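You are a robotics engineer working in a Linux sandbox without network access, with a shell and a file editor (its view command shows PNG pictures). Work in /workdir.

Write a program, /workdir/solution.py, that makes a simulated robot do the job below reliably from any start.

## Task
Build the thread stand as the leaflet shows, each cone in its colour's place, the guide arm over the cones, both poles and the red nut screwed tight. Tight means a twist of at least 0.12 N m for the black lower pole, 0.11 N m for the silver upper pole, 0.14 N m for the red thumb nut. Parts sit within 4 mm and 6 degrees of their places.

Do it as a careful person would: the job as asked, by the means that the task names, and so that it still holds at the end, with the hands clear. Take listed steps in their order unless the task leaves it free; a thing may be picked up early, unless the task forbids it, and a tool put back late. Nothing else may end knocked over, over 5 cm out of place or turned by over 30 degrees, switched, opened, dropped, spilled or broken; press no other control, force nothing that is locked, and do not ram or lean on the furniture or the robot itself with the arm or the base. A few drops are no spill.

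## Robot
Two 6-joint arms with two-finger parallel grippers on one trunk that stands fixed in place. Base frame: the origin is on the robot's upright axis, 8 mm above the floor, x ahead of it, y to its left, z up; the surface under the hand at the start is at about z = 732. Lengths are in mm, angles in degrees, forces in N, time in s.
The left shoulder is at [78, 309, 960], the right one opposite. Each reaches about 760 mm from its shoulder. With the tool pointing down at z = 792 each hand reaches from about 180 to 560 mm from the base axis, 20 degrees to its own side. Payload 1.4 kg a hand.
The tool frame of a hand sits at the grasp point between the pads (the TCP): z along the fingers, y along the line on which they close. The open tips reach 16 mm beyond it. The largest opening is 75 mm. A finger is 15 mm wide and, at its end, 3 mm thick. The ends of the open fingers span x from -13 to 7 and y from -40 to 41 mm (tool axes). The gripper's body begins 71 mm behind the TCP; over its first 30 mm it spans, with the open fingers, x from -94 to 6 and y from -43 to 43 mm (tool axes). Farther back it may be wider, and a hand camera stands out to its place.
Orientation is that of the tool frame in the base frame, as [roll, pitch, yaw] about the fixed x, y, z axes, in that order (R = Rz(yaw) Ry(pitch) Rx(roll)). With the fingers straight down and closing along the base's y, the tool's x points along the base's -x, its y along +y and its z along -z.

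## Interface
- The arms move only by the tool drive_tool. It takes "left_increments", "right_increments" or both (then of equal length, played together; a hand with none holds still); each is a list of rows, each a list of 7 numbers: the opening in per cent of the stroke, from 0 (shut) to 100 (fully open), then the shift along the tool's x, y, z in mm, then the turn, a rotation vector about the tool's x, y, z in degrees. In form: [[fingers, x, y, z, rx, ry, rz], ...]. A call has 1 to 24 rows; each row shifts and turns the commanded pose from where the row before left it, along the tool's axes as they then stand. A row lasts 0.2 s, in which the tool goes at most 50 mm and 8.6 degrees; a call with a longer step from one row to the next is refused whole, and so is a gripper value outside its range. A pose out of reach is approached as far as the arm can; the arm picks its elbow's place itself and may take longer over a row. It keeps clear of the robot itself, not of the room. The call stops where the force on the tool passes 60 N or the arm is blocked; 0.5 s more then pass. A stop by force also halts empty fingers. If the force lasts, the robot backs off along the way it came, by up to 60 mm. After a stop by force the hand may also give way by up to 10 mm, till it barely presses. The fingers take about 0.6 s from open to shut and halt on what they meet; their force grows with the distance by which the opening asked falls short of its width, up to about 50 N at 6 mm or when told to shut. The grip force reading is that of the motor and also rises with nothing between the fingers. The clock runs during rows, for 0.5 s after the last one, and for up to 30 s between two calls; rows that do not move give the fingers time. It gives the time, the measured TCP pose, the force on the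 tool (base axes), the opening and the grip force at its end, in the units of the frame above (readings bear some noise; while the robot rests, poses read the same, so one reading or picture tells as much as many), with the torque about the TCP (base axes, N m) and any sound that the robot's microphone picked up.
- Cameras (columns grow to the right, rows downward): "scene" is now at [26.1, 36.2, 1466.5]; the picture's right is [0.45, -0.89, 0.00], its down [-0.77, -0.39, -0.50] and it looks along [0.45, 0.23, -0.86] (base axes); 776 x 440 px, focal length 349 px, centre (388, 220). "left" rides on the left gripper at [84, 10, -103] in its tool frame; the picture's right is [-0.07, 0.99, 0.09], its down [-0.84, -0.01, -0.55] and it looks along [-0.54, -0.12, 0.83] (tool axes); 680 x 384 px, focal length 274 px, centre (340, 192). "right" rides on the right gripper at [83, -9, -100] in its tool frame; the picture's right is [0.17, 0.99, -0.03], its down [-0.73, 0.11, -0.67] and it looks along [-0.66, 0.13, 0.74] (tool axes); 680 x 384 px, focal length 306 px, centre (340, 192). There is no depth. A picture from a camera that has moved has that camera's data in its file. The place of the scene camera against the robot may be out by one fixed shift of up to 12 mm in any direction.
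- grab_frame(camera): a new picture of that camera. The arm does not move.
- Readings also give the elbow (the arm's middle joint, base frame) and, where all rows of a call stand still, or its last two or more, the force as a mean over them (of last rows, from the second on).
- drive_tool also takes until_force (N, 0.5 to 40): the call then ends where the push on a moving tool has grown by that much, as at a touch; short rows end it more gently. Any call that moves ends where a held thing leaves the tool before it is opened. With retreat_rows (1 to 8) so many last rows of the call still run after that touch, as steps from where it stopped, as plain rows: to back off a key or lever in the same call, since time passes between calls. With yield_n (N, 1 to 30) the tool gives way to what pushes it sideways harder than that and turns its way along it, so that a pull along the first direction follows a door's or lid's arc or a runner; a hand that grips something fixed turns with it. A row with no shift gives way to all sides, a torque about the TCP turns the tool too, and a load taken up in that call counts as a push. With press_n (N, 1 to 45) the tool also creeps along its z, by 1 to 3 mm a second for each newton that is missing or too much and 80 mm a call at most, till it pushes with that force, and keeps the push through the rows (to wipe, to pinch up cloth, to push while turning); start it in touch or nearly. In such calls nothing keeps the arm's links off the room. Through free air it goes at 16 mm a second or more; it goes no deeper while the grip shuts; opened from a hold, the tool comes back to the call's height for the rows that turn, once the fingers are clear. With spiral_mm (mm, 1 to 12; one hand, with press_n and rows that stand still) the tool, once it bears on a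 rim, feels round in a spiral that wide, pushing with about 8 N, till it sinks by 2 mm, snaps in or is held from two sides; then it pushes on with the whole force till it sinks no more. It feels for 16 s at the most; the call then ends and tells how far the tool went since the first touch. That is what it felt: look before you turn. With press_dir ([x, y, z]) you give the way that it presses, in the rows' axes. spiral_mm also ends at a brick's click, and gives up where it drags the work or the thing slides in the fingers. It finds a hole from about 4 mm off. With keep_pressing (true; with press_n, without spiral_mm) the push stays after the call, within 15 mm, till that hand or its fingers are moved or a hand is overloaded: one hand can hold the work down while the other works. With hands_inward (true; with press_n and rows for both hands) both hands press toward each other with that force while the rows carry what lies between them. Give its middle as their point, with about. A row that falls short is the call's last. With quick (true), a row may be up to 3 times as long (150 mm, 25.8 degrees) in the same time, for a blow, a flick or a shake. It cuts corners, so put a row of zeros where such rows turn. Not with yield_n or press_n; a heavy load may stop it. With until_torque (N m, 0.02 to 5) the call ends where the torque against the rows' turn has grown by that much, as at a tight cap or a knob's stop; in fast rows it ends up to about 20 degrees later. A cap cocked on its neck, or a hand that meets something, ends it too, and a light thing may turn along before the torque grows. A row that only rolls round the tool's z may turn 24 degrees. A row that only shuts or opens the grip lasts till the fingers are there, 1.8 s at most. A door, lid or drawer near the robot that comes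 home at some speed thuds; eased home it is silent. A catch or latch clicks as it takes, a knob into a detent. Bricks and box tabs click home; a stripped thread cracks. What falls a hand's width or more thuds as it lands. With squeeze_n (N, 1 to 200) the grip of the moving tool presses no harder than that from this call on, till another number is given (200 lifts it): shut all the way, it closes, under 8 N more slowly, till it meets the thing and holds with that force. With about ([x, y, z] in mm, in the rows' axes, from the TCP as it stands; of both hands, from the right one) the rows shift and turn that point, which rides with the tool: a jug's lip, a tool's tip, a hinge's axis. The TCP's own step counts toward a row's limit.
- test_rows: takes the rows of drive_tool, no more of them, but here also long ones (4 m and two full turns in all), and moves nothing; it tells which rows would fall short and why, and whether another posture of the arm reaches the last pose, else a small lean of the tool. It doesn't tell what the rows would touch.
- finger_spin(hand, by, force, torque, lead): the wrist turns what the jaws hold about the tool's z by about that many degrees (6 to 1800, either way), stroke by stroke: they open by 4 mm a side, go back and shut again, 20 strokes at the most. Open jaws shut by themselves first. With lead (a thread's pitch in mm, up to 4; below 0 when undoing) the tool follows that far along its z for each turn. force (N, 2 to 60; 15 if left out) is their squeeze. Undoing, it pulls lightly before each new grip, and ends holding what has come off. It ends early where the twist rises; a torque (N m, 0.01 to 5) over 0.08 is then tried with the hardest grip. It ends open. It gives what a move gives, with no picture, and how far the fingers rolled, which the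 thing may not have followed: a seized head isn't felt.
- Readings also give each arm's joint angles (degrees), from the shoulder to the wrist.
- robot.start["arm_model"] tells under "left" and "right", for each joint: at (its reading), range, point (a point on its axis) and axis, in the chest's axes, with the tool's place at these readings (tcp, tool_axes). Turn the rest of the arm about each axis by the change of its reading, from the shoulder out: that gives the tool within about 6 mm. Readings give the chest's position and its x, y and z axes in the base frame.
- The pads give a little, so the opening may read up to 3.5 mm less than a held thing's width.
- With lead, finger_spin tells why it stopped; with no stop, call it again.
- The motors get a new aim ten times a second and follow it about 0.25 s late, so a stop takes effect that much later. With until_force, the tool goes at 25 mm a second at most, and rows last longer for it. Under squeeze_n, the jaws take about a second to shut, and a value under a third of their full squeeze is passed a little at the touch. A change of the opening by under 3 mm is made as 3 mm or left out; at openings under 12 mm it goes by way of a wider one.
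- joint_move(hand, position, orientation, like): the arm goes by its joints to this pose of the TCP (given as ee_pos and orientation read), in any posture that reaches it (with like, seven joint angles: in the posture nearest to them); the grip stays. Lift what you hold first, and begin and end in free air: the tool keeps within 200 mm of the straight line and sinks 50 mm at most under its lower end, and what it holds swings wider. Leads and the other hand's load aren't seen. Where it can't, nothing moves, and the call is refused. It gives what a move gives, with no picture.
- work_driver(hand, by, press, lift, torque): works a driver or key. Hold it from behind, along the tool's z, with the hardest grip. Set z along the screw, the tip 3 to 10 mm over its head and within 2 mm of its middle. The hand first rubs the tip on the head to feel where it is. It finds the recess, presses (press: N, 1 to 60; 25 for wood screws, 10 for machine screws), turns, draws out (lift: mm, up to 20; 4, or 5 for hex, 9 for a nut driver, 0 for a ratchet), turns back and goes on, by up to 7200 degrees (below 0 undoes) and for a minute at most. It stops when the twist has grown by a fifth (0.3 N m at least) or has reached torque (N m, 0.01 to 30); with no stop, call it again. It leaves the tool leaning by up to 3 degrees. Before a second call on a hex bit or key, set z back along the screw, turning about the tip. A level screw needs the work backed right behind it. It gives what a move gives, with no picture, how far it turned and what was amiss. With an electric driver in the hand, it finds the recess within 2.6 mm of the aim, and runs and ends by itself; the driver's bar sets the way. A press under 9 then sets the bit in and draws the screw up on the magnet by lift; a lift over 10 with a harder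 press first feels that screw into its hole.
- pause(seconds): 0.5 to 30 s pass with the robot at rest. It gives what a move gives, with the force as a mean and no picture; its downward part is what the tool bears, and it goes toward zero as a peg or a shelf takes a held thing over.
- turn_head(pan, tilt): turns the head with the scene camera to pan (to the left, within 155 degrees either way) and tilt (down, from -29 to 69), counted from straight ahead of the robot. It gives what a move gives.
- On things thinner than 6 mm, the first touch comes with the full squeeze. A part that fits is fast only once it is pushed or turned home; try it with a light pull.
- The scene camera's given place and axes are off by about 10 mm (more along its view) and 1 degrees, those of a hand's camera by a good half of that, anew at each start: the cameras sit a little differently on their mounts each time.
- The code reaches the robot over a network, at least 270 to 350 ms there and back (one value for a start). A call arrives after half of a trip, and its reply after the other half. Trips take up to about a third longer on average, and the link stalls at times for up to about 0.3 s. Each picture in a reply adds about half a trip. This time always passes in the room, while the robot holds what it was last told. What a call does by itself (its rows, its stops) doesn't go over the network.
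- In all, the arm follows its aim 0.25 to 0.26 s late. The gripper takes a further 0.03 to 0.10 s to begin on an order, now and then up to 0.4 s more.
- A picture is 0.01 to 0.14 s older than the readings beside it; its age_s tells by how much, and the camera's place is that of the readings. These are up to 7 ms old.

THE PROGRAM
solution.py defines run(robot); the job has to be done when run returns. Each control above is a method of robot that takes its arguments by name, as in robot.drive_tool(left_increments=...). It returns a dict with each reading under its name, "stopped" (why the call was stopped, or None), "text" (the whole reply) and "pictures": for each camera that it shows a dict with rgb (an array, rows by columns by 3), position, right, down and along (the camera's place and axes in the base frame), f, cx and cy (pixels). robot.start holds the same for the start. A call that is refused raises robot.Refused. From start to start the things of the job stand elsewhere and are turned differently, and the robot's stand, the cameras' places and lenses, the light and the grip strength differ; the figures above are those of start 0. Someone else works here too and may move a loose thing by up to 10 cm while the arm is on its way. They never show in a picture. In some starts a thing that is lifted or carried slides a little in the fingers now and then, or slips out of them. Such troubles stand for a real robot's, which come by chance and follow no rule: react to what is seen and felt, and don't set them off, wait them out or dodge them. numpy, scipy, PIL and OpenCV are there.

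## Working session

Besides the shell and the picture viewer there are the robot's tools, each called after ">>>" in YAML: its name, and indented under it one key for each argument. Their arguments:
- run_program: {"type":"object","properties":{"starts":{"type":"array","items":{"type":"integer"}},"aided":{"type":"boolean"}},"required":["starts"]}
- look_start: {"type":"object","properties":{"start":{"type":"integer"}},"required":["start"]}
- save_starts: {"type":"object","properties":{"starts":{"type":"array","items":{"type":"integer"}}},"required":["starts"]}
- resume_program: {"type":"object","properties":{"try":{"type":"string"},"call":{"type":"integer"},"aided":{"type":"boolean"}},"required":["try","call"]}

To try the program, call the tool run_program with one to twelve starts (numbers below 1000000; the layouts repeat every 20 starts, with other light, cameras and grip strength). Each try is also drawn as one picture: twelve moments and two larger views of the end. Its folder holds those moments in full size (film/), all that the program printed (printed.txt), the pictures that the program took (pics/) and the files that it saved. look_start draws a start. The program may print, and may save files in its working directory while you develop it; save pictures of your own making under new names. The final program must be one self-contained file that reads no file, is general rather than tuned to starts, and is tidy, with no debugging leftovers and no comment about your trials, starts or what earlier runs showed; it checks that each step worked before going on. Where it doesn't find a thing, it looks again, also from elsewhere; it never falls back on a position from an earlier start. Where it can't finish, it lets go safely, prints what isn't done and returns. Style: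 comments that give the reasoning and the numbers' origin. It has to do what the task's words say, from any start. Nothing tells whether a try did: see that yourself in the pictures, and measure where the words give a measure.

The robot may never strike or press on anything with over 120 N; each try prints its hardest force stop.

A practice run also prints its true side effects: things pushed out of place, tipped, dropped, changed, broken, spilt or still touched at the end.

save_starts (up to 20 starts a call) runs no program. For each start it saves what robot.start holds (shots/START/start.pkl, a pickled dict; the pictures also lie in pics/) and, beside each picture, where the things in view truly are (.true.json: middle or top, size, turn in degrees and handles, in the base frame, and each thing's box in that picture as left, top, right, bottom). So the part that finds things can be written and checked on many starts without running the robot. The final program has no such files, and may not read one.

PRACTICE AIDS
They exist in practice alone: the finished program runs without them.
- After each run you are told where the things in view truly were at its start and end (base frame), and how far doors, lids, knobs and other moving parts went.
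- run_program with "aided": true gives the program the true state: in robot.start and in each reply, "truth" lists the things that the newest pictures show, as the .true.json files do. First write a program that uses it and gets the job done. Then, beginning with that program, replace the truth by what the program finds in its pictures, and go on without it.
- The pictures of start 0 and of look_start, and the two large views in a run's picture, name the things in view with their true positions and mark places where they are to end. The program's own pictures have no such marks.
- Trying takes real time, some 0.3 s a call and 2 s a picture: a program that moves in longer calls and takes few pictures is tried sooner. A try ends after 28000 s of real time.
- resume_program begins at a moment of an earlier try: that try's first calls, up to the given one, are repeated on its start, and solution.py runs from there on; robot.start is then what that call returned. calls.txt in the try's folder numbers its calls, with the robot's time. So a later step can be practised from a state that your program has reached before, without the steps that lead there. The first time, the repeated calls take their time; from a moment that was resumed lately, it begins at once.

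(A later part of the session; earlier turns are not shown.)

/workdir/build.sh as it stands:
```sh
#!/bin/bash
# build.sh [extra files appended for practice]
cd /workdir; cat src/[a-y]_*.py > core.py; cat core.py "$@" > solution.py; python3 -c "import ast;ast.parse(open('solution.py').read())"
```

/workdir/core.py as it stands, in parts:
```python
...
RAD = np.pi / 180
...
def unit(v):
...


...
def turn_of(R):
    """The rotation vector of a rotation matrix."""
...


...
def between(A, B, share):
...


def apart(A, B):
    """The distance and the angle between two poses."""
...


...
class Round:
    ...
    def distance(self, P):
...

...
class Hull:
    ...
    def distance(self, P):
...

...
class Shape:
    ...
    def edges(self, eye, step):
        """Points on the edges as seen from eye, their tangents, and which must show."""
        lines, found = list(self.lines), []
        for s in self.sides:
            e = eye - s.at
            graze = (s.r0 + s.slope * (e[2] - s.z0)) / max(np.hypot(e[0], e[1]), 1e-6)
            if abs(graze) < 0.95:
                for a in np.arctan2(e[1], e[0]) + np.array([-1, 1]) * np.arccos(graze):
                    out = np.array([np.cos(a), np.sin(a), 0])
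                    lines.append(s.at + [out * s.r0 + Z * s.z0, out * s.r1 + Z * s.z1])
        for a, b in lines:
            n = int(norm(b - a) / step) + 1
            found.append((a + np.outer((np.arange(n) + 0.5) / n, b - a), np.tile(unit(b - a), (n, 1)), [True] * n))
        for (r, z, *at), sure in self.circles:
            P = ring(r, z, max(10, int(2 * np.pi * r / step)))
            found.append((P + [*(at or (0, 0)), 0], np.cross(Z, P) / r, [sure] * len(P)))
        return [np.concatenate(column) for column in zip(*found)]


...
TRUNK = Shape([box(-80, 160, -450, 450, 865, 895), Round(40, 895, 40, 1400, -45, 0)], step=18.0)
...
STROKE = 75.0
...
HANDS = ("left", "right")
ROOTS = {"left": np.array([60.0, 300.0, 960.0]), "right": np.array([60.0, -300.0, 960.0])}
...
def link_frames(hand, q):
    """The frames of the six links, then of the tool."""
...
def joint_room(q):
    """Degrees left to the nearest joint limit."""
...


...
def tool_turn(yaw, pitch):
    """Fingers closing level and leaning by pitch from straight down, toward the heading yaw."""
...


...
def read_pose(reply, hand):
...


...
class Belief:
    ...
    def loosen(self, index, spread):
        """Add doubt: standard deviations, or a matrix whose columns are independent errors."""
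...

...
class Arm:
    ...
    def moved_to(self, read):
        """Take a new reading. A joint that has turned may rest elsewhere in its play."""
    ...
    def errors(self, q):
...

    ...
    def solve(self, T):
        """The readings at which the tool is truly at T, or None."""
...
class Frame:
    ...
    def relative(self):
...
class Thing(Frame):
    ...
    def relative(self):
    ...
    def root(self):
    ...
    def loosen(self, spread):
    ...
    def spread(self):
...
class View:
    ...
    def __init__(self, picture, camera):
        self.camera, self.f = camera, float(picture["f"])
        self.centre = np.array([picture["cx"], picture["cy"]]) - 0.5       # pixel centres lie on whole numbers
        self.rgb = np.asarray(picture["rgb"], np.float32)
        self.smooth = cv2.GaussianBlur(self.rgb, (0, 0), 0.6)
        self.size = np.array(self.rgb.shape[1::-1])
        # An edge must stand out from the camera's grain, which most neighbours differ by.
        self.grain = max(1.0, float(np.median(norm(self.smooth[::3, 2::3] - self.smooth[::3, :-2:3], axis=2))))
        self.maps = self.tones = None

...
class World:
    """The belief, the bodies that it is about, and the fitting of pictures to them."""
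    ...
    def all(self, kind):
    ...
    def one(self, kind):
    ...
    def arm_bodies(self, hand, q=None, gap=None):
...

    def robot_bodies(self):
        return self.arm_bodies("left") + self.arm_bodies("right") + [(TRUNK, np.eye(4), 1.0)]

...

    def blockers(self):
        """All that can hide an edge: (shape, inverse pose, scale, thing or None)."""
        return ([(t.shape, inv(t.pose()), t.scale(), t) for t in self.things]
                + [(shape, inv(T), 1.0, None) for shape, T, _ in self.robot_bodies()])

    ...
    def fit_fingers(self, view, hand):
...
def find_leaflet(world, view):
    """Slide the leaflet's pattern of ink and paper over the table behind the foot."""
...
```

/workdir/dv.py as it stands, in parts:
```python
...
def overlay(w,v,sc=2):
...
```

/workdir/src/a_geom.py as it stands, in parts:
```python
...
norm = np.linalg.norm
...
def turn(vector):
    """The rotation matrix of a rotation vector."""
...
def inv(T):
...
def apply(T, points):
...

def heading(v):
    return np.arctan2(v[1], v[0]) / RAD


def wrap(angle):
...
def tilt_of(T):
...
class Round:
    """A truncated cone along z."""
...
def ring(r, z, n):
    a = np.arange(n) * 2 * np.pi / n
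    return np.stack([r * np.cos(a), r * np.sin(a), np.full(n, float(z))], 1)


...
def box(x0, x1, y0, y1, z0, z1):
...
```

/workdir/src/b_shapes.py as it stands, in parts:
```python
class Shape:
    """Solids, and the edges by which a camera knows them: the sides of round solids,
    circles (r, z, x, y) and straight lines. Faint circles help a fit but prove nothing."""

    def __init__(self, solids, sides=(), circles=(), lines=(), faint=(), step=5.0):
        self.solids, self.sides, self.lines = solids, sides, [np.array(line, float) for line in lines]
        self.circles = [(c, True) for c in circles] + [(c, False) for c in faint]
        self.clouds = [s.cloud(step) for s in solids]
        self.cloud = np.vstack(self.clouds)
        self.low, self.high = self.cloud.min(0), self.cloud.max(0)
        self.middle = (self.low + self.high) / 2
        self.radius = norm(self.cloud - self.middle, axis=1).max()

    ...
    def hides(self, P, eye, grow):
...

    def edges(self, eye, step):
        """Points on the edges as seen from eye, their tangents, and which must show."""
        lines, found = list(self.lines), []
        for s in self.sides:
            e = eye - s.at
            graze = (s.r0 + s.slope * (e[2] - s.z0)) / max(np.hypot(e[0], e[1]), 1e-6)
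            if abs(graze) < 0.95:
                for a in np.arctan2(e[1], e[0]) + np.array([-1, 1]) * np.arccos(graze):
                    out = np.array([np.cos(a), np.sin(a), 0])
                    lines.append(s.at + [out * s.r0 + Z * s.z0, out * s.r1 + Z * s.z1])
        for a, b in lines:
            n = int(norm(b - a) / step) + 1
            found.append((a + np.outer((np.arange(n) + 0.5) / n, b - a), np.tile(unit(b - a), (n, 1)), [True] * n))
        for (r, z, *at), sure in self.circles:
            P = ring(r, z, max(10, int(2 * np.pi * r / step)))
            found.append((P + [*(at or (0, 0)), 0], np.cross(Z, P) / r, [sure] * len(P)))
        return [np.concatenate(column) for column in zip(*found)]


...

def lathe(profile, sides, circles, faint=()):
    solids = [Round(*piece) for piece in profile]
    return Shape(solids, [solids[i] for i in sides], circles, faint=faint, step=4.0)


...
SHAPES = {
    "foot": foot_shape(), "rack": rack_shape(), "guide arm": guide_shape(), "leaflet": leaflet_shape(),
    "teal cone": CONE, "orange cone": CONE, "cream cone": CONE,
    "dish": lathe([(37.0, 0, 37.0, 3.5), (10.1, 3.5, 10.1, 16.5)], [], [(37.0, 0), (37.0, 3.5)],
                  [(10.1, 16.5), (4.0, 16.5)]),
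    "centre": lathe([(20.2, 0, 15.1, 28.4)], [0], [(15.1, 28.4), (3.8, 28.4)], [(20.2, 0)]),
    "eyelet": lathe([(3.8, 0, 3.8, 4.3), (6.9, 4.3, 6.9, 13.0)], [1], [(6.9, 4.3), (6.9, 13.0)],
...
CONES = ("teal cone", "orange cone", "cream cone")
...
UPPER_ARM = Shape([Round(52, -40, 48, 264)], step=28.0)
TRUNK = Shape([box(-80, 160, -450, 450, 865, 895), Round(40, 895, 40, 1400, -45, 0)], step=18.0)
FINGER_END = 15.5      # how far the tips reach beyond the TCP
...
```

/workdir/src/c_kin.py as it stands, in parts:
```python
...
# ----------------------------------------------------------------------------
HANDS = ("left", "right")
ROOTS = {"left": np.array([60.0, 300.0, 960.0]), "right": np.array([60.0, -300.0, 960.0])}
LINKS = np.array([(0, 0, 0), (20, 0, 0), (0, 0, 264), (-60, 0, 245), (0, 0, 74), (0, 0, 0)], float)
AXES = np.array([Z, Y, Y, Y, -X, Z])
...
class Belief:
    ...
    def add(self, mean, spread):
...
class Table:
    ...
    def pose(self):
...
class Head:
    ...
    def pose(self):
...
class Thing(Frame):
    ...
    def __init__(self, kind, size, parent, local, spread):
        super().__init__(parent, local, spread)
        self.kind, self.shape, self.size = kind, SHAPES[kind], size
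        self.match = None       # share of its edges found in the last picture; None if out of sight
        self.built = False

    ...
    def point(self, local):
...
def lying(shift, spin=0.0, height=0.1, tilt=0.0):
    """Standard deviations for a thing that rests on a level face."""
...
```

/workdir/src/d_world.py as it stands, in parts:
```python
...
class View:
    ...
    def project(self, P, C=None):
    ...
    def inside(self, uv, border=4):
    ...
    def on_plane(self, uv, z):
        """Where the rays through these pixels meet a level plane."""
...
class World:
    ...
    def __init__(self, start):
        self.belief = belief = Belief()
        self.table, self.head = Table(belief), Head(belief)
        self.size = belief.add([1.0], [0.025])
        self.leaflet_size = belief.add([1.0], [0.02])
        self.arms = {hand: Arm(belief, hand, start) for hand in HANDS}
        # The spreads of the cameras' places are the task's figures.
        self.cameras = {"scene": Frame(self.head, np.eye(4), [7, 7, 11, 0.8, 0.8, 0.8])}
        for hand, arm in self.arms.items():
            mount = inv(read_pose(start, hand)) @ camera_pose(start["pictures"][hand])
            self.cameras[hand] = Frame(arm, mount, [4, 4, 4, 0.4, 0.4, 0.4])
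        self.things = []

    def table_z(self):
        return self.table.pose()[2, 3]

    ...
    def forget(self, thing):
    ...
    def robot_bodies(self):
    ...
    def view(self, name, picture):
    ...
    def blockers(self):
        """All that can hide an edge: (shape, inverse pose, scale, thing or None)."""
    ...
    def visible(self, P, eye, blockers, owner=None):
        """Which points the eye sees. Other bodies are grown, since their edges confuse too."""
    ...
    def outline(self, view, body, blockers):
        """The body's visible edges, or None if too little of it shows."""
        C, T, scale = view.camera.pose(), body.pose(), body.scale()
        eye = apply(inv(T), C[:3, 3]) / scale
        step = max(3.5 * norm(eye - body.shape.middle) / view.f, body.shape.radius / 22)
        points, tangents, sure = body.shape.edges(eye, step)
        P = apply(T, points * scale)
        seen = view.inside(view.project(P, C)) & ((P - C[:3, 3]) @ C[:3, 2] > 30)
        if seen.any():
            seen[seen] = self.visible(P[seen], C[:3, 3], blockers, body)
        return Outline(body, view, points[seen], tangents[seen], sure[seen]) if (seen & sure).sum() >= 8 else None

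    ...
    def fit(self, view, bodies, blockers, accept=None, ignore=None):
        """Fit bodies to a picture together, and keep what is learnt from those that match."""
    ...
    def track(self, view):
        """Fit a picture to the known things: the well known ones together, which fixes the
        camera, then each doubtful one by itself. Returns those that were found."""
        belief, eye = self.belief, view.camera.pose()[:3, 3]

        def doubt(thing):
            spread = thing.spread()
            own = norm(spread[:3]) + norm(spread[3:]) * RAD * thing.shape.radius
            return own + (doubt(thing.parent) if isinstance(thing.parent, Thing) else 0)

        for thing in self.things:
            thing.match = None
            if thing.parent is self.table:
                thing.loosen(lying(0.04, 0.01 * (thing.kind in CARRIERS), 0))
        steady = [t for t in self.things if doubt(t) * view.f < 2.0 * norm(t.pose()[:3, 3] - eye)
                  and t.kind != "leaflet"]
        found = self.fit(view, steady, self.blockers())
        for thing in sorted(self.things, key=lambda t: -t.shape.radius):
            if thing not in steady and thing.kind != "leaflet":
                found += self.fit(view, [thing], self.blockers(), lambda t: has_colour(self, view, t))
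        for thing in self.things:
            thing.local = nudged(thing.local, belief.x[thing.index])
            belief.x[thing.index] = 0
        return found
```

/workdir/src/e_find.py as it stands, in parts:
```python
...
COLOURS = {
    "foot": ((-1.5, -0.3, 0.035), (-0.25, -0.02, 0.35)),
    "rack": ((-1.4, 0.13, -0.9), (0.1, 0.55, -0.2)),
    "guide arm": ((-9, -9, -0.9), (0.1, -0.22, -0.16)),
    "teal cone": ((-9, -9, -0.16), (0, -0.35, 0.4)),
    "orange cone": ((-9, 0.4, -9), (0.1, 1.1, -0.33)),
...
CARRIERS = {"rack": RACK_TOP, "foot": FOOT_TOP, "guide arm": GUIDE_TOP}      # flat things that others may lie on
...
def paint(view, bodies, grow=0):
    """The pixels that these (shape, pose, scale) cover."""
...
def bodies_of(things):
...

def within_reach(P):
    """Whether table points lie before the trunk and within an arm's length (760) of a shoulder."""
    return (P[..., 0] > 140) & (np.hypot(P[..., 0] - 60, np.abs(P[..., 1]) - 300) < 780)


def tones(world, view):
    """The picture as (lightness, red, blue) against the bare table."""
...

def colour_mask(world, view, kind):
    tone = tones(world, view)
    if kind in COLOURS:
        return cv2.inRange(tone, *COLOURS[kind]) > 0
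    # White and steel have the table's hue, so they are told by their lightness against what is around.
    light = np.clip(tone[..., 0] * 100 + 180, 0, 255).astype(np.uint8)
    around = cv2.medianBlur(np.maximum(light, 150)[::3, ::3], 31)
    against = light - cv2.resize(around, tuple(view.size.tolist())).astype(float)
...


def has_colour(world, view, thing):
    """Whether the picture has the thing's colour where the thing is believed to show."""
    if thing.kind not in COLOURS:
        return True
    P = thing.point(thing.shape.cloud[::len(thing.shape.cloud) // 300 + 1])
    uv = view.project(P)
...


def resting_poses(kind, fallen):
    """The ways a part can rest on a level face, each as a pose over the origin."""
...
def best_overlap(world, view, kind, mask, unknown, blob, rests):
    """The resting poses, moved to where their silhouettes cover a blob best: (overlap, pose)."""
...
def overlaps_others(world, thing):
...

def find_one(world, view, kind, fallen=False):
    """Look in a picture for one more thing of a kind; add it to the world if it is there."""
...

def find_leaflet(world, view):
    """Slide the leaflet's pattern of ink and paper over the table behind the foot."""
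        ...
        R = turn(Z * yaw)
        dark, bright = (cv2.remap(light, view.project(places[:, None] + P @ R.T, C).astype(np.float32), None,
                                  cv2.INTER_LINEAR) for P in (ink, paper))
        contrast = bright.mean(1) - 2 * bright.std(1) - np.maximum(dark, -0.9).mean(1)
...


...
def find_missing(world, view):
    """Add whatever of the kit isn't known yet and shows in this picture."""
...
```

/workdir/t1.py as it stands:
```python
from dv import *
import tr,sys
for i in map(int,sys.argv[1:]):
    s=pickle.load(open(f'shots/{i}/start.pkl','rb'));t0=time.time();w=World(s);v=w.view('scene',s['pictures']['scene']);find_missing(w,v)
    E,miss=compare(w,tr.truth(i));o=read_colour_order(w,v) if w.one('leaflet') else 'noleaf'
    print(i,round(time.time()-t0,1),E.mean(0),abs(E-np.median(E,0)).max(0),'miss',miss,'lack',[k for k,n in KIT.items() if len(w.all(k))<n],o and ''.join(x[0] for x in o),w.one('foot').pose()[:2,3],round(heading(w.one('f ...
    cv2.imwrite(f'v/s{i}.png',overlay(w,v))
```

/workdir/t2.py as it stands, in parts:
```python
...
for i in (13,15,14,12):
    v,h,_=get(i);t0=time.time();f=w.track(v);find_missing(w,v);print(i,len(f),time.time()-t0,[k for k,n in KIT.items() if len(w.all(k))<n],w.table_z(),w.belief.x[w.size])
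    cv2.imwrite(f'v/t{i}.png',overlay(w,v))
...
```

View /workdir/v/m.png

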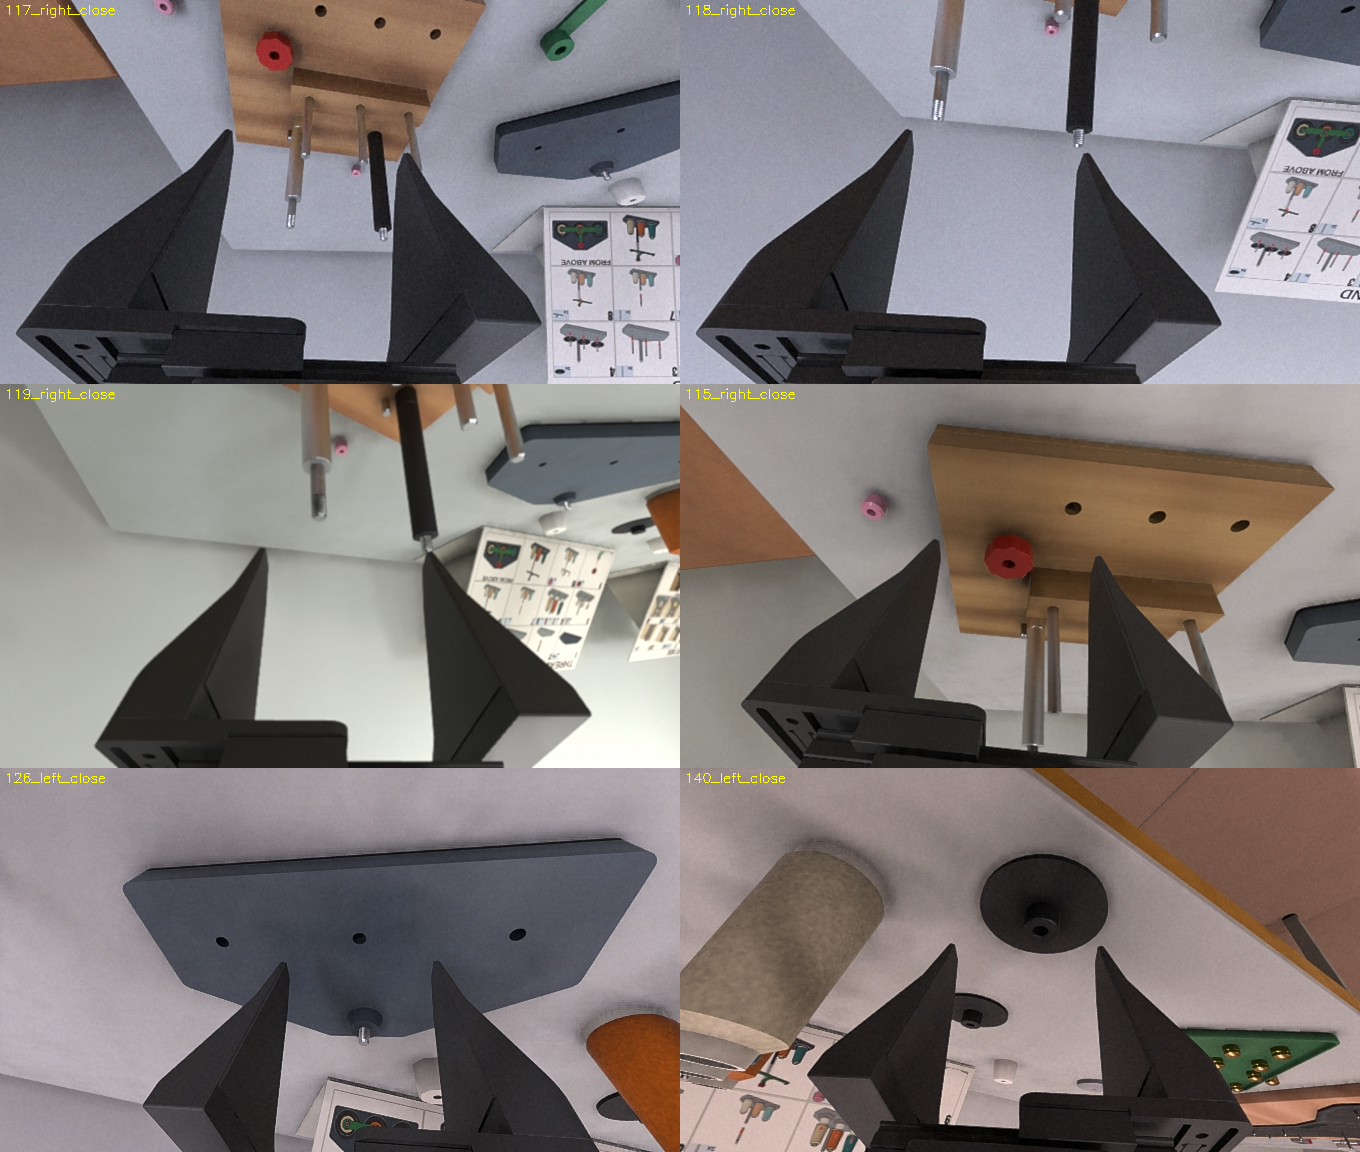

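```bash
cd /workdir && python3 - <<'E'
import re
def sub(f,a,b,n=1):
    s=open(f).read(); assert a in s,(f,a); open(f,'w').write(s.replace(a,b,n))
f='src/b_shapes.py'
sub(f,'''    def edges(self, eye, step):
        """Points on the edges as seen from eye, their tangents, and which must show."""
        lines, found = list(self.lines), []''','''    def edges(self, eye, pixel):
        """Points on the edges as seen from eye, their tangents, and which must show.
        pixel is the size of one in mm; circles of only a few are left out."""
        lines, found, step = list(self.lines), [], max(3.5 * pixel, self.radius / 22)''')
sub(f,'''        for (r, z, *at), sure in self.circles:
            P = ring(r, z, max(10, int(2 * np.pi * r / step)))
''','''        for (r, z, *at), sure in self.circles:
            P = ring(r, z, max(10, int(2 * np.pi * r / step)) * (r > min(2 * pixel, 6)))
''')
sub(f,'''TRUNK = Shape([box(-80, 160, -450, 450, 865, 895), Round(40, 895, 40, 1400, -45, 0)], step=18.0)''',
'''TRUNK = Shape([box(-80, 160, -450, 450, 865, 895), Round(40, 895, 40, 1400, -45, 0),
               Round(55, 895, 55, 1010, 60, 300), Round(55, 895, 55, 1010, 60, -300)], step=18.0)''')
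sub('src/a_geom.py','''    a = np.arange(n) * 2 * np.pi / n
''','''    a = np.linspace(0, 2 * np.pi, n, endpoint=False)
''')
sub('src/a_geom.py','''def heading(v):''','''def level(v):
    return np.multiply(v, (1, 1, 0))


def heading(v):''')
f='src/c_kin.py'
sub(f,'''HANDS = ("left", "right")
''','''HANDS = ("left", "right")
OTHER = {"left": "right", "right": "left"}
''')
sub(f,'''        self.match = None       # share of its edges found in the last picture; None if out of sight
''','''        self.shown = 0.0        # share of its edges that the last picture should have shown
        self.match = None       # share of those that it did show; None if out of sight
''')
f='src/d_world.py'
sub(f,'''        step = max(3.5 * norm(eye - body.shape.middle) / view.f, body.shape.radius / 22)
        points, tangents, sure = body.shape.edges(eye, step)
        P = apply(T, points * scale)
        seen = view.inside(view.project(P, C)) & ((P - C[:3, 3]) @ C[:3, 2] > 30)
        if seen.any():
            seen[seen] = self.visible(P[seen], C[:3, 3], blockers, body)
''','''        points, tangents, sure = body.shape.edges(eye, norm(eye - body.shape.middle) / view.f)
        P = apply(T, points * scale)
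        seen = view.inside(view.project(P, C)) & ((P - C[:3, 3]) @ C[:3, 2] > 30)
        if seen.any():
            seen[seen] = self.visible(P[seen], C[:3, 3], blockers, body)
            body.shown = seen.sum() / max(1, (~body.shape.hides(points, eye, -0.15)).sum())
''')
sub(f,'''            thing.match = None
            if thing.parent''','''            thing.shown, thing.match = 0.0, None
            if thing.parent''')
sub(f,'''        self.things = []

''','''        self.things = []
        self.table_top = None       # the table's outline, once the scene camera has seen it

''')
f='src/e_find.py'
sub(f,'''def within_reach(P):
    """Whether table points lie before the trunk and within an arm's length (760) of a shoulder."""
    return (P[..., 0] > 140) & (np.hypot(P[..., 0] - 60, np.abs(P[..., 1]) - 300) < 780)
''','''def within_reach(world, P, inset=-10):
    """Whether a point lies over the table and within an arm's length (760) of a shoulder."""
    return (np.hypot(P[0] - 60, abs(P[1]) - 300) < 780
            and cv2.pointPolygonTest(world.table_top, (float(P[0]), float(P[1])), True) > inset)


def sample(image, uv):
    return cv2.remap(image, np.asarray(uv, np.float32), None, cv2.INTER_LINEAR, borderMode=cv2.BORDER_REPLICATE)
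''')
sub(f,'''def colour_mask(world, view, kind):''','''def table_mask(world, view):
    return cv2.inRange(tones(world, view), (-0.4, -0.07, -0.07), (0.25, 0.07, 0.07))


def find_table(world, view):
    """Widen the table's outline by the largest patch of its grey in this picture."""
    mask = cv2.morphologyEx(table_mask(world, view), cv2.MORPH_OPEN, np.ones((7, 7), np.uint8))
    mask[paint(view, world.robot_bodies(), 12)] = 0
    patches, _ = cv2.findContours(mask, cv2.RETR_EXTERNAL, cv2.CHAIN_APPROX_SIMPLE)
    corners = view.on_plane(max(patches, key=cv2.contourArea), world.table_z())[..., :2].astype(np.float32)
    world.table_top = cv2.convexHull(corners if world.table_top is None else np.vstack([corners, world.table_top]))


def centre_contrast(world, view, tops):
    """How clearly a centre's top shows at each of these points: a light disc (r = 15)
    with a dark hole (r = 4), lighter than most of what is around it."""
    tone = tones(world, view)
    hole, top, around = (sample(tone, view.project(tops[:, None] + ring(r, 0, 12))) for r in (0.8, 9.5, 19.5))
    top_light = np.percentile(top[..., 0], 20, axis=1)
    neutral = np.abs(np.median(top[..., 1:], axis=1)).max(1) < 0.12
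    return neutral * np.min([top_light + 0.25, top_light - hole[..., 0].mean(1),
                             np.percentile(top[..., 0] - around[..., 0], 25, axis=1)], axis=0)


def colour_mask(world, view, kind):''')
sub(f,'''    if thing.kind not in COLOURS:
        return True
    P = thing''','''    if thing.kind == "centre" and thing.parent is world.table and tilt_of(thing.pose()) < 5:
        return centre_contrast(world, view, thing.point(ring(2, thing.shape.high[2], 6))).max() > 0.02
    if thing.kind not in COLOURS:
        return thing.match > 0.25
    P = thing''')
s=open(f).read()
a=s.index('def find_one(');b=s.index('def find_leaflet')
s=s[:a]+'''def guess_by_colour(world, view, kind, unknown, fallen):
    """Poses whose silhouettes cover patches of the kind's colour, the best first."""
    shape, eye = SHAPES[kind], view.camera.pose()[:3, 3]
    mask = colour_mask(world, view, kind) & ~unknown
    joined = cv2.morphologyEx(mask.astype(np.uint8), cv2.MORPH_CLOSE, np.ones((3, 3), np.uint8))
    _, _, stats, middles = cv2.connectedComponentsWithStats(joined)
    mask, unknown, guesses = mask.astype(np.float32), unknown.astype(np.float32), []
    for (*blob, area), middle in zip(stats[1:], middles[1:]):
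        if area < 4:
            continue
        P = view.on_plane(middle, world.table_z() + shape.middle[2])
        across = 2 * shape.radius * view.f / norm(P - eye)
        if within_reach(world, P) and area > 0.02 * across ** 2 and 0.25 * across < max(blob[2:]) < 4 * across:
            guesses += best_overlap(world, view, kind, mask, unknown, blob, resting_poses(kind, fallen))[:1]
    return [T for overlap, T in sorted(guesses, key=lambda guess: -guess[0])
            if overlap > (0.4 if kind in COLOURS else 0.2)]


def guess_centres(world, view, unknown):
    """Poses of upright centres, from dark dots that a light disc surrounds."""
    light = cv2.GaussianBlur(tones(world, view)[..., 0], (0, 0), 0.8)
    dots = (light == cv2.erode(light, np.ones((5, 5)))) & (light < cv2.blur(light, (15, 15)) + 0.02) & ~unknown
    height = SHAPES["centre"].high[2]
    tops = view.on_plane(np.argwhere(dots)[:30000, ::-1], world.table_z() + height)
    contrast = centre_contrast(world, view, tops) if len(tops) else []
    return [pose(p=tops[i] - Z * height) for i in np.argsort(contrast)[::-1]
            if contrast[i] > 0.05 and within_reach(world, tops[i])]


def find_one(world, view, kind, fallen=False):
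    """Look in a picture for one more thing of a kind; add it to the world if it is there."""
    others = [t for t in world.things if t.kind not in CARRIERS or kind in CARRIERS or kind not in COLOURS
              or t.kind == "rack" and kind in CONES]
    unknown = paint(view, bodies_of(others) + world.robot_bodies(), 1)
    if kind == "centre" and not fallen:
        guesses = guess_centres(world, view, unknown)
    else:
        guesses = guess_by_colour(world, view, kind, unknown, fallen)
    for T in guesses[:5]:
        # The rack's board is square, so its holes and block have to tell its front.
        spins = (0, 90, 180, 270) if kind == "rack" else (0,)
        spin = min(spins, key=lambda spin: abs(wrap(heading(T[:3, 1]) + spin)))
        free_spin = 4.0 * (kind in CARRIERS) + 12.0 * (5 < tilt_of(T) < 175)
        thing = world.add(kind, world.table, inv(world.table.pose()) @ T @ pose(turn(Z * spin)),
                          lying(2 + 0.004 * norm(T[:3, 3] - view.camera.pose()[:3, 3]), free_spin))
        if world.fit(view, [thing], world.blockers(),
                     lambda t: has_colour(world, view, t) and not overlaps_others(world, t)):
            return thing
        world.forget(thing)
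    return None


'''+s[b:]
s=s.replace('''        dark, bright = (cv2.remap(light, view.project(places[:, None] + P @ R.T, C).astype(np.float32), None,
                                  cv2.INTER_LINEAR) for P in (ink, paper))''','''        dark, bright = (sample(light, view.project(places[:, None] + P @ R.T, C)) for P in (ink, paper))''')
open(f,'w').write(s)
sub('src/b_shapes.py','''[0], [(15.1, 28.4), (3.8, 28.4)], [(20.2, 0)]),''','''[], [(15.1, 28.4), (3.8, 28.4)], [(20.2, 0)], [0]),''')
sub('src/b_shapes.py','''def lathe(profile, sides, circles, faint=()):
    solids = [Round(*piece) for piece in profile]
    return Shape(solids, [solids[i] for i in sides], circles, faint=faint, step=4.0)''','''def lathe(profile, sides, circles, faint=(), faint_sides=()):
    solids = [Round(*piece) for piece in profile]
    return Shape(solids, [solids[i] for i in sides], circles, (), [*faint, *(solids[i] for i in faint_sides)], 4.0)''')
sub('src/b_shapes.py','''        self.solids, self.sides, self.lines = solids, sides, [np.array(line, float) for line in lines]
        self.circles = [(c, True) for c in circles] + [(c, False) for c in faint]
''','''        self.solids, self.lines = solids, [(np.array(line, float), True) for line in lines]
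        self.sides = [(s, True) for s in sides] + [(s, False) for s in faint if isinstance(s, Round)]
        self.circles = [(c, True) for c in circles] + [(c, False) for c in faint if not isinstance(c, Round)]
''')
sub('src/b_shapes.py','Faint circles help','Faint edges help')
sub('src/b_shapes.py','for s in self.sides:','for s, sure in self.sides:')
sub('src/b_shapes.py','lines.append(s.at + [out * s.r0 + Z * s.z0, out * s.r1 + Z * s.z1])','lines.append((s.at + [out * s.r0 + Z * s.z0, out * s.r1 + Z * s.z1], sure))')
sub('src/b_shapes.py','for a, b in lines:','for (a, b), sure in lines:')
sub('src/b_shapes.py','(n, 1)), [True] * n))','(n, 1)), [sure] * n))')
sub('t1.py',"find_missing(w,v)","find_table(w,v);find_missing(w,v)")
sub('t2.py',"f=w.track(v);find_missing(w,v);print","find_table(w,v);f=w.track(v);find_missing(w,v);print")
E
cat > sub.py <<'E'
def sub(f,a,b,n=1):
    if '/' not in f and not f.endswith('.py'):
        import glob; f=glob.glob(f'/workdir/src/{f}_*.py')[0]
    s=open(f).read(); assert a in s,(f,a); assert n!=1 or s.count(a)==1,('many',f,a); open(f,'w').write(s.replace(a,b))
def cut(f,a,b,new):
    "replace from marker a up to (not including) marker b (None: end)"
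    if '/' not in f and not f.endswith('.py'):
        import glob; f=glob.glob(f'/workdir/src/{f}_*.py')[0]
    s=open(f).read(); i=s.index(a); j=len(s) if b is None else s.index(b,i+1); open(f,'w').write(s[:i]+new+s[j:])
E
./build.sh; python3 t1.py $(seq 0 19)
```

```text
Traceback (most recent call last):
  File "/workdir/t1.py", line 4, in <module>
    s=pickle.load(open(f'shots/{i}/start.pkl','rb'));t0=time.time();w=World(s);v=w.view('scene',s['pictures']['scene']);find_table(w,v);find_missing(w,v)
                                                                                                                                        ~~~~~~~~~~~~^^^^^
  File "/workdir/core.py", line 1186, in find_missing
    thing = find_one(world, view, kind)
  File "/workdir/core.py", line 1119, in find_one
    if world.fit(view, [thing], world.blockers(),
       ~~~~~~~~~^^^^^^^^^^^^^^^^^^^^^^^^^^^^^^^^^
  File "/workdir/core.py", line 853, in fit
    outlines = [o for o in (self.outline(view, body, blockers) for body in bodies) if o]
                           ^^^^^^^^^^^^^^^^^^^^^^^^^^^^^^^^^^^^^^^^^^^^^^^^^^^^^^^
  File "/workdir/core.py", line 853, in <genexpr>
    outlines = [o for o in (self.outline(view, body, blockers) for body in bodies) if o]
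                            ~~~~~~~~~~~~^^^^^^^^^^^^^^^^^^^^^^
  File "/workdir/core.py", line 779, in outline
    return Outline(body, view, points[seen], tangents[seen], sure[seen]) if (seen & sure).sum() >= 8 else None
                                                                             ~~~~~^~~~~~
TypeError: ufunc 'bitwise_and' not supported for the input types, and the inputs could not be safely coerced to any supported types according to the casting rule ''safe''
```

```bash
cd /workdir && python3 - <<'E'
from sub import *
sub('b','[sure] * len(P)','np.full(len(P), sure)')
E
./build.sh; python3 t1.py $(seq 0 19)
```

```text
0 1.4 [-3.96  4.13  5.81] [4.8  6.7  0.79] miss ['centre'] lack ['centre', 'upper pole'] toc [526.49 181.23] 29
1 1.2 [-14.53  -8.7    3.76] [12.75  7.68  0.48] miss ['dish', 'dish', 'eyelet'] lack ['dish', 'nut', 'eyelet'] None [537.36 165.87] -3
2 1.2 [-18.04   0.94  -1.33] [5.99 7.09 0.75] miss ['dish', 'dish', 'dish'] lack ['dish', 'nut', 'upper pole'] tco [477.06 182.52] -2
3 1.0 [  3.27   3.99 -11.73] [3.33 5.23 0.83] miss ['dish', 'centre', 'centre'] lack ['dish', 'centre', 'upper pole'] tco [583.14 186.48] 51
4 1.1 [-3.67  8.99 -8.31] [11.6  16.41  1.19] miss ['dish', 'dish', 'guide arm'] lack ['guide arm'] toc [500.46  40.45] 12
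5 1.3 [ 5.16 14.07  0.08] [9.44 5.09 0.89] miss ['dish'] lack ['nut'] cot [538.53  12.16] -13
6 1.0 [-2.03  4.78 -3.26] [4.07 7.98 0.86] miss ['dish', 'centre', 'cream cone'] lack ['cream cone', 'lower pole', 'dish', 'centre', 'upper pole'] toc [492.39 140.98] -8
7 1.2 [ -7.85 -22.77   5.67] [6.53 5.43 0.6 ] miss ['teal cone'] lack ['teal cone'] tco [548.88 146.98] 39
8 1.2 [ 3.64  8.27 -8.85] [ 4.83 10.13  0.82] miss ['dish', 'eyelet'] lack ['dish', 'eyelet'] tco [523.35 112.15] -1
9 1.5 [7.26 3.33 1.86] [1.93 2.05 0.68] miss ['spindle', 'spindle', 'spindle'] lack ['rack', 'upper pole', 'spindle'] tco [576.07   2.94] 3
10 1.4 [ 15.36   7.01 -15.12] [ 7.76 12.6   0.94] miss ['dish', 'eyelet'] lack ['nut', 'eyelet', 'upper pole'] otc [544.56 194.  ] 26
11 1.2 [ 2.57 -4.62 -7.59] [17.81 27.8   1.88] miss ['dish', 'centre', 'eyelet'] lack ['dish', 'centre', 'nut', 'eyelet'] None [500.26  77.43] -2
12 1.5 [-26.26   4.8   -9.6 ] [11.53 11.12  0.99] miss ['spindle', 'centre', 'spindle', 'dish', 'centre', 'spindle', 'eyelet'] lack ['centre', 'eyelet', 'upper pole'] tco [491.58 131.47] -5
13 1.1 [ 5.53 18.09 -6.53] [14.2  20.9   2.42] miss ['centre', 'centre'] lack ['centre', 'nut', 'upper pole'] tco [577.65 185.49] -29
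14 1.2 [ 2.31  0.7  -5.92] [4.23 5.65 0.96] miss ['centre', 'lower pole'] lack ['lower pole', 'centre', 'eyelet', 'upper pole'] tco [631.32 142.24] 44
15 1.2 [ 0.66  4.9  -7.3 ] [5.3  5.87 1.06] miss ['teal cone'] lack ['teal cone', 'upper pole'] toc [619.28 106.07] -21
16 1.5 [ 20.55  11.89 -11.07] [15.52 37.28  2.33] miss ['dish', 'dish', 'dish', 'eyelet'] lack ['eyelet'] tco [555.47 -38.71] -4
17 1.1 [-23.35 -12.61  -0.84] [5.1  2.77 0.77] miss ['dish', 'centre', 'eyelet'] lack ['centre', 'eyelet', 'upper pole'] cot [547.88 174.16] 0
18 1.1 [  2.11  18.15 -14.89] [ 9.17 16.5   1.67] miss ['dish', 'cream cone'] lack ['cream cone', 'dish', 'nut'] toc [454.03  11.22] 11
19 1.0 [ 12.75  18.55 -12.31] [ 8.9  23.13  2.14] miss ['dish', 'dish', 'centre'] lack ['dish', 'centre', 'upper pole'] tco [560.78 179.64] 44
```

```bash
cd /workdir && cat > src/f_motion.py <<'E'


# ----------------------------------------------------------------------------
# Moving without touching anything.
# ----------------------------------------------------------------------------
class Trouble(Exception):
    """A step didn't work; the caller looks again and retries it."""


class Room:
    """All that one arm has to keep clear of, as points, frozen at this moment."""

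    def __init__(self, world, hand, without=(), other_arm=True):
        self.world, self.hand, self.arm = world, hand, world.arms[hand]
        things = [t for t in world.things if t not in without and t.root().parent is not self.arm]
        bodies = bodies_of(things) + [(TRUNK, np.eye(4), 1.0)] + world.arm_bodies(OTHER[hand]) * other_arm
        self.points = np.vstack([apply(T, shape.cloud * scale) for shape, T, scale in bodies])
        self.squares, self.floor = (self.points ** 2).sum(1), world.table_z() + world.unseen_height
        held = world.held(hand)
        self.load = [] if held is None or held in without else [(held.shape, held.relative(), held.scale())]

    def clearance(self, bodies, enough=60.0):
        """The least distance of some bodies from the room, or enough if it is more."""
        for shape, T, scale in bodies:
            middle = apply(T, shape.middle * scale)
            enough = min(enough, (shape.cloud @ T[2, :3]).min() * scale + T[2, 3] - self.floor)
            reach = shape.radius * scale + max(enough, 0)
            P = self.points[self.squares - self.points @ (2 * middle) < reach ** 2 - middle @ middle]
            P = apply(inv(T), P) / scale
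            P = P[((P > shape.low - max(enough, 0)) & (P < shape.high + max(enough, 0))).all(1)]
            if len(P):
                enough = min(enough, shape.distance(P).min() * scale)
        return enough

    def around(self, q, gap=None, enough=60.0):
        """The clearance of the arm and its load at these joint angles."""
        bodies = self.world.arm_bodies(self.hand, q, gap)[:-1]
        tool = bodies[2][1]
        return self.clearance(bodies + [(shape, tool @ T, scale) for shape, T, scale in self.load], enough)

    def along(self, poses, gap=None, enough=60.0):
        """The least clearance on straight lines through some tool poses; -99 if out of reach."""
        for A, B in zip(poses, poses[1:]):
            for share in np.linspace(0, 1, int(max(apart(A, B)) / 12) + 2):
                q = self.arm.solve(between(A, B, share))
                if joint_room(q) < 0:
                    return -99.0
                enough = self.around(q, gap, enough)
                if enough < 0:
                    return enough
        return enough

    def route(self, start, goal, margin=22.0):
        """Joint angles to pass on the way, found by growing a tree from both ends. The margin
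        that is asked grows from what there is at the ends."""
        ends = [(self.arm.pose(q)[:3, 3], min(0.7 * c, c - 1.5)) for q in (start, goal) for c in [self.around(q)]]

        def spare(q):
            at = self.arm.pose(q)[:3, 3]
            return self.around(q) - min(margin, *(least + 0.15 * norm(at - end) for end, least in ends))

        def passable(a, b):
            length, done = np.abs(b - a) @ LEVERS, 0.0
            while done < length:
                more = spare(a + (b - a) * done / length)
                if more < 0:
                    return False
                done += more + 10
            return True

        random, trees = np.random.default_rng(0), [[[start]], [[goal]]]
        path = [start, goal] if passable(start, goal) else None
        for attempt in range(300):
            if path:
                break
            # Leaning the shoulder back lifts the hand and draws it in.
            wild = random.uniform(0.2, 1) * min(1.0, 0.3 + attempt / 60)
            via = start + (goal - start) * np.clip(random.uniform(-0.3, 1.3), 0, 1)
            via = via + wild * random.normal([0, -25, 0, 0, 0, 0], [20, 15, 20, 20, 15, 15])
            if joint_room(via) < 0 or spare(via) < 0:
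                continue
            links = []
            for tree in trees:
                near = sorted(tree, key=lambda branch: np.abs(branch[-1] - via) @ LEVERS)[:3]
                link = next((branch for branch in near if passable(branch[-1], via)), None)
                if link:
                    tree.append(link + [via])
                    links.append(link)
            if len(links) == 2:
                path = links[0] + [via] + links[1][::-1]
        if not path:
            raise Trouble("no free way for the %s arm" % self.hand)
        for i in range(len(path) - 2, 0, -1):
            if passable(path[i - 1], path[i + 1]):
                del path[i]
        return path


LEVERS = np.array([700, 700, 500, 270, 200, 120]) * RAD     # mm that a degree of each joint moves the hand at most
SIGHT = unit([-0.35, 0, 0.94])      # in tool axes: where a hand's camera sees past the fingers
PARKED = {hand: pose(tool_turn(60 * side, 20), (200, 560 * side, 1030)) for hand, side in zip(HANDS, (1, -1))}


class Rig:
    """The robot's controls, with every reply and picture passed on to the world."""

    def __init__(self, robot):
        self.robot, self.reply, self.world = robot, robot.start, World(robot.start)
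        self.arms = self.world.arms
        self.opening = {hand: arm.gap for hand, arm in self.arms.items()}       # as last asked, in mm

    def call(self, control, **arguments):
        try:
            self.reply = getattr(self.robot, control)(**arguments)
        except self.robot.Refused as refusal:
            raise Trouble("%s was refused: %s" % (control, refusal))
        for hand, arm in self.arms.items():
            arm.moved_to(read_pose(self.reply, hand))
            arm.gap = self.reply[hand + "_finger_gap"]
        return self.reply["stopped"]

    def picture(self, camera):
        return self.world.view(camera, self.robot.grab_frame(camera=camera)["pictures"][camera])

    def look(self, camera):
        view = self.picture(camera)
        view.found = keep_up(self.world, view)
        return view

    def rows(self, hand, poses):
        """Rows from the present reading through some poses, given as they will be read."""
        rows, A = [], link_frames(hand, self.arms[hand].q)[6]
        for B in poses:
            step = inv(A) @ B
            rows.append([min(100.0, 100 * self.opening[hand] / STROKE), *step[:3, 3], *turn_of(step[:3, :3])])
            A = B
        return np.round(rows, 3).tolist()

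    def play(self, hand, rows, **options):
        for first in range(0, len(rows), 24):
            if self.call("drive_tool", **{hand + "_increments": rows[first:first + 24]}, **options):
                break
        return self.reply["stopped"]

    def go(self, hand, T, margin=22.0):
        """Take the tool to a pose by a free way."""
        arm = self.arms[hand]
        goal = arm.solve(T)
        if joint_room(goal) < -2:
            raise Trouble("out of the %s arm's reach" % hand)
        path, poses = Room(self.world, hand).route(arm.q, goal, margin), []
        for a, b in zip(path, path[1:]):
            fine = [link_frames(hand, q)[6] for q in np.linspace(a, b, 9)]
            steps = 8 * max(np.max(np.divide(apart(A, B), (40, 8))) for A, B in zip(fine, fine[1:]))
            poses += [link_frames(hand, q)[6] for q in np.linspace(a, b, int(steps) + 2)[1:]]
        if self.play(hand, self.rows(hand, poses)):
            raise Trouble("the %s arm was stopped: %s" % (hand, self.reply["stopped"]))

    def line(self, hand, *goals, step=12.0, **options):
        """Take the tool straight through some poses, step mm in a row. Returns why it was stopped, if it was."""
        arm = self.arms[hand]
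        A, angles = arm.pose(), []
        for B in goals:
            count = int(np.max(np.divide(apart(A, B), (step, 7.5)))) + 1
            angles += [arm.solve(between(A, B, share)) for share in np.linspace(0, 1, count + 1)[1:]]
            A = B
        if min(map(joint_room, angles)) < -3:
            raise Trouble("out of the %s arm's reach" % hand)
        return self.play(hand, self.rows(hand, [link_frames(hand, q)[6] for q in angles]), **options)

    def settle(self, hand, T, within=0.5):
        """Friction leaves the tool off its command, so add what is missing a few times."""
        for _ in range(4):
            if max(apart(self.arms[hand].pose(), T)) > within:
                self.line(hand, T)

    def fingers(self, hand, opening, **options):
        self.opening[hand] = opening
        self.play(hand, [[min(100.0, 100 * opening / STROKE), 0, 0, 0, 0, 0, 0]], **options)
        return self.arms[hand].gap

    def park(self, hand):
        if apart(self.arms[hand].pose(), PARKED[hand])[0] > 60:
            self.go(hand, PARKED[hand])

    def viewpoint(self, hand, point, yaw, pitch, distance):
        """The tool pose from which the hand's camera has a point well in its picture."""
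        R = tool_turn(yaw, pitch)
        return pose(R, point - R @ (self.world.cameras[hand].relative()[:3, 3] + distance * SIGHT))
E
python3 - <<'E'
from sub import *
sub('d','''        self.table_top = None ''','''        self.unseen_height = 120.0  # hands stay this far over the table until the survey is done
        self.table_top = None ''')
sub('d','self.maps = self.tones = None','self.maps, self.tones, self.found = None, None, []')
open('/workdir/src/e_find.py','a').write('''

def keep_up(world, view):
    """Track the known things in a picture. A loose one that doesn't match is looked for close by,
    and forgotten if its colour has gone too: someone has moved it, or it never was there."""
    found, belief = world.track(view), world.belief
    for thing in list(world.things) if found else ():
        if thing.parent is world.table and thing not in found and thing.match is not None and thing.shown > 0.5:
            before = belief.P.copy()
            thing.loosen(lying(3, 3 * (thing.spread()[5] > 0)))
            if world.fit(view, [thing], world.blockers(), lambda t: t.match > 0.7 and has_colour(world, view, t)):
                found.append(thing)
            else:
                belief.P = before
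                if not has_colour(world, view, thing):
                    world.forget(thing)
    return found
''')
E
cat > rec.py <<'E'
"""practice harness: records calls, saves pictures/overlays, checkpoints"""
import os,pickle,time,cv2,numpy as np
class Rec:
    def __init__(s,robot,n0=0,verbose=False):
        s.robot=robot;s.start=robot.start;s.Refused=robot.Refused;s.n=n0;s.verbose=verbose;os.makedirs('d',exist_ok=True);s.log=open('d/log.pkl','wb');s.dump('start',{},robot.start)
    def dump(s,name,kw,r):
        r=dict(r);P={}
        for c,p in r.get('pictures',{}).items():
            P[c]=dict(p);P[c]['rgb']=f'd/{s.n:04d}_{c}.png';cv2.imwrite(P[c]['rgb'],p['rgb'][...,::-1])
        r['pictures']=P;pickle.dump((s.n,name,kw,r),s.log);s.log.flush()
    def __getattr__(s,name):
        def f(**kw):
            r=getattr(s.robot,name)(**kw);s.n+=1;s.dump(name,kw,r);return r
        return f
def save(rig,name):
    robot=rig.robot;rig.robot=None;pickle.dump((robot.n,rig),open(f'd/ck_{name}.pkl','wb'));rig.robot=robot;print('checkpoint',name,robot.n)
def load(robot,path):
    n,rig=pickle.load(open(path,'rb'));rig.robot=Rec(robot,n);return rig
def say(rig,h,tag=''):
    r=rig.reply;extra=[l for l in r['text'].split('\n') if not l.startswith(('left_','right_','chest','head','t:')) and l.strip()]
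    print(rig.robot.n,tag,'p',rig.arms[h].pose()[:3,3]-[0,0,rig.world.table_z()],'F',r[h+'_force'],r[h+'_ft_torque'],'gap',r[h+'_finger_gap'],r[h+'_finger_force'],r['stopped'] or '',' | '.join(extra)[:300])
def show(rig,v,tag=''):
    import dv;cv2.imwrite(f'd/o{rig.robot.n:04d}{tag}.png',dv.overlay(rig.world,v))
E
head -c 600 runs/005_start0/calls.txt; ./build.sh
```

```text
1 3.1 s drive_tool
2 4.3 s drive_tool
3 4.7 s grab_frame
4 6.2 s drive_tool
5 6.6 s grab_frame
6 8.1 s drive_tool
7 8.4 s grab_frame
8 10.0 s drive_tool
9 10.4 s grab_frame
10 12.0 s drive_tool
11 12.4 s grab_frame
12 13.9 s drive_tool
13 14.4 s grab_frame
14 16.1 s drive_tool
15 18.6 s drive_tool
16 19.7 s drive_tool
17 20.2 s grab_frame
18 21.8 s drive_tool
19 22.1 s grab_frame
20 23.6 s drive_tool
21 24.0 s grab_frame
22 25.5 s drive_tool
23 25.9 s grab_frame
24 27.4 s drive_tool
25 27.8 s grab_frame
26 29.3 s drive_tool
27 29.7 s grab_frame
28 31.4 s drive_tool
29 35.7 s drive_tool
30 40.0
```

```bash
cd /workdir && cat > src/g_look.py <<'E'


# ----------------------------------------------------------------------------
# Looking around.
# ----------------------------------------------------------------------------
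def watch(rig, hand, points, cost, owner=None, clear=28.0):
    """Bring a hand's camera to where it sees some points. cost(yaw, pitch, distance) ranks the
    viewpoints. Returns whether one could be reached."""
    world, arm, points = rig.world, rig.arms[hand], np.atleast_2d(points)
    middle, room = points.mean(0), Room(world, hand)
    blockers = world.blockers([OTHER[hand]])
    options = itertools.product(heading(middle - arm.root) + np.arange(-90, 91, 15), range(-30, 61, 15),
                                (170, 210, 260, 320, 390, 470))
    routes = 0
    for option in sorted(options, key=lambda option: cost(*option)):
        T = rig.viewpoint(hand, middle, *option)
        q, eye = arm.solve(T), (T @ world.cameras[hand].relative())[:3, 3]
        if joint_room(q) > 4 and world.visible(points, eye, blockers, owner).all() and room.around(q) > clear:
            try:
                rig.go(hand, T)
                return True
            except Trouble:
                routes += 1
                if routes == 3:
                    break
    return False


def near(yaw, pitch, distance):
    """A cost for watch: how far a viewpoint is from this one."""
    return lambda y, p, d: abs(wrap(y - yaw)) + abs(p - pitch) + abs(d - distance) / 4


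def overlook(rig, pan):
    """A picture from the head, with all that it shows taken in."""
    rig.call("turn_head", pan=pan, tilt=57)
    view = rig.picture("scene")
    if rig.world.unseen_height:
        find_table(rig.world, view)
    view.found = keep_up(rig.world, view)
    find_missing(rig.world, view)
    return view


def calibrate(rig, hand):
    """Show the arm's camera the known things from varied postures; that tells the arm's errors."""
    world, root = rig.world, ROOTS[hand]
    foot = world.one("foot").pose()[:3, 3]
    own = [t.pose()[:3, 3] for t in world.things if t.kind in (CONES if hand == "left" else ("rack", "guide arm"))]
    own = np.mean(own or [foot], axis=0)
    matched = 0
    for share, yaw, pitch, distance in ((0.5, 0, -15, 390), (0.5, 30, 0, 390), (1, 0, 0, 320), (1, -30, -15, 320),
                                        (0, -45, 0, 320), (0, 0, 15, 320), (0, 45, 0, 320)):
        point = foot + share * (own - foot)
        if watch(rig, hand, point + Z * 110, near(heading(point - root) + yaw, pitch, distance - 110)):
            view = rig.picture(hand)
            if rig.opening[hand] > 30 and world.fit_fingers(view, hand):
                rig.fingers(hand, 25)
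                view = rig.picture(hand)
                world.fit_fingers(view, hand)
            matched += len(keep_up(world, view)) > 1
    rig.fingers(hand, STROKE)
    return matched >= 4


def survey(rig):
    world = rig.world
    view = world.view("scene", rig.reply["pictures"]["scene"])
    find_table(world, view)
    if find_one(world, view, "foot"):
        find_leaflet(world, view)
    for hand in HANDS:
        rig.opening[hand] = STROKE
        rig.park(hand)
    for pan in (10, 30, -12):
        overlook(rig, pan)
    for hand in HANDS:
        print(hand, calibrate(rig, hand))
        rig.park(hand)
    world.unseen_height = 0.0
    overlook(rig, 10)
E
python3 - <<'E'
from sub import *
sub('d','''    def robot_bodies(self):
        return self.arm_bodies("left") + self.arm_bodies("right") + [(TRUNK, np.eye(4), 1.0)]''','''    def robot_bodies(self, hands=HANDS):
        return [body for hand in hands for body in self.arm_bodies(hand)] + [(TRUNK, np.eye(4), 1.0)]''')
sub('d','def blockers(self):','def blockers(self, hands=HANDS):')
sub('d','for shape, T, _ in self.robot_bodies()])','for shape, T, _ in self.robot_bodies(hands)])')
E
cat > x.sh <<'E'
#!/bin/bash
# x.sh: experiment on stdin -> solution.py importing core
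cd /workdir; cat src/[a-y]_*.py > core.py; { echo "import sys; sys.path.insert(0,'/workdir')
from dv import *
from rec import *
import core"; cat; } > solution.py; python3 -c "import ast;ast.parse(open('solution.py').read());import core"
E
chmod +x x.sh; ./x.sh <<'E'
def run(robot):
    rig=Rig(Rec(robot));w=rig.world
    ku=core.keep_up
    def k(world,view):
        C=view.camera.pose();f=ku(world,view);print(rig.robot.n,len(f),np.array(apart(C,view.camera.pose())),[(t.kind,round(float(t.match),2)) for t in w.things if t.match is not None and t not in f]);show(rig,view);return f
    core.keep_up=k
    t0=time.time();survey(rig);print(time.time()-t0,time.process_time())
    for t in w.things: print(t.kind,t.pose()[:3,3])
    save(rig,'survey')
E
```

```text
(no output)
```

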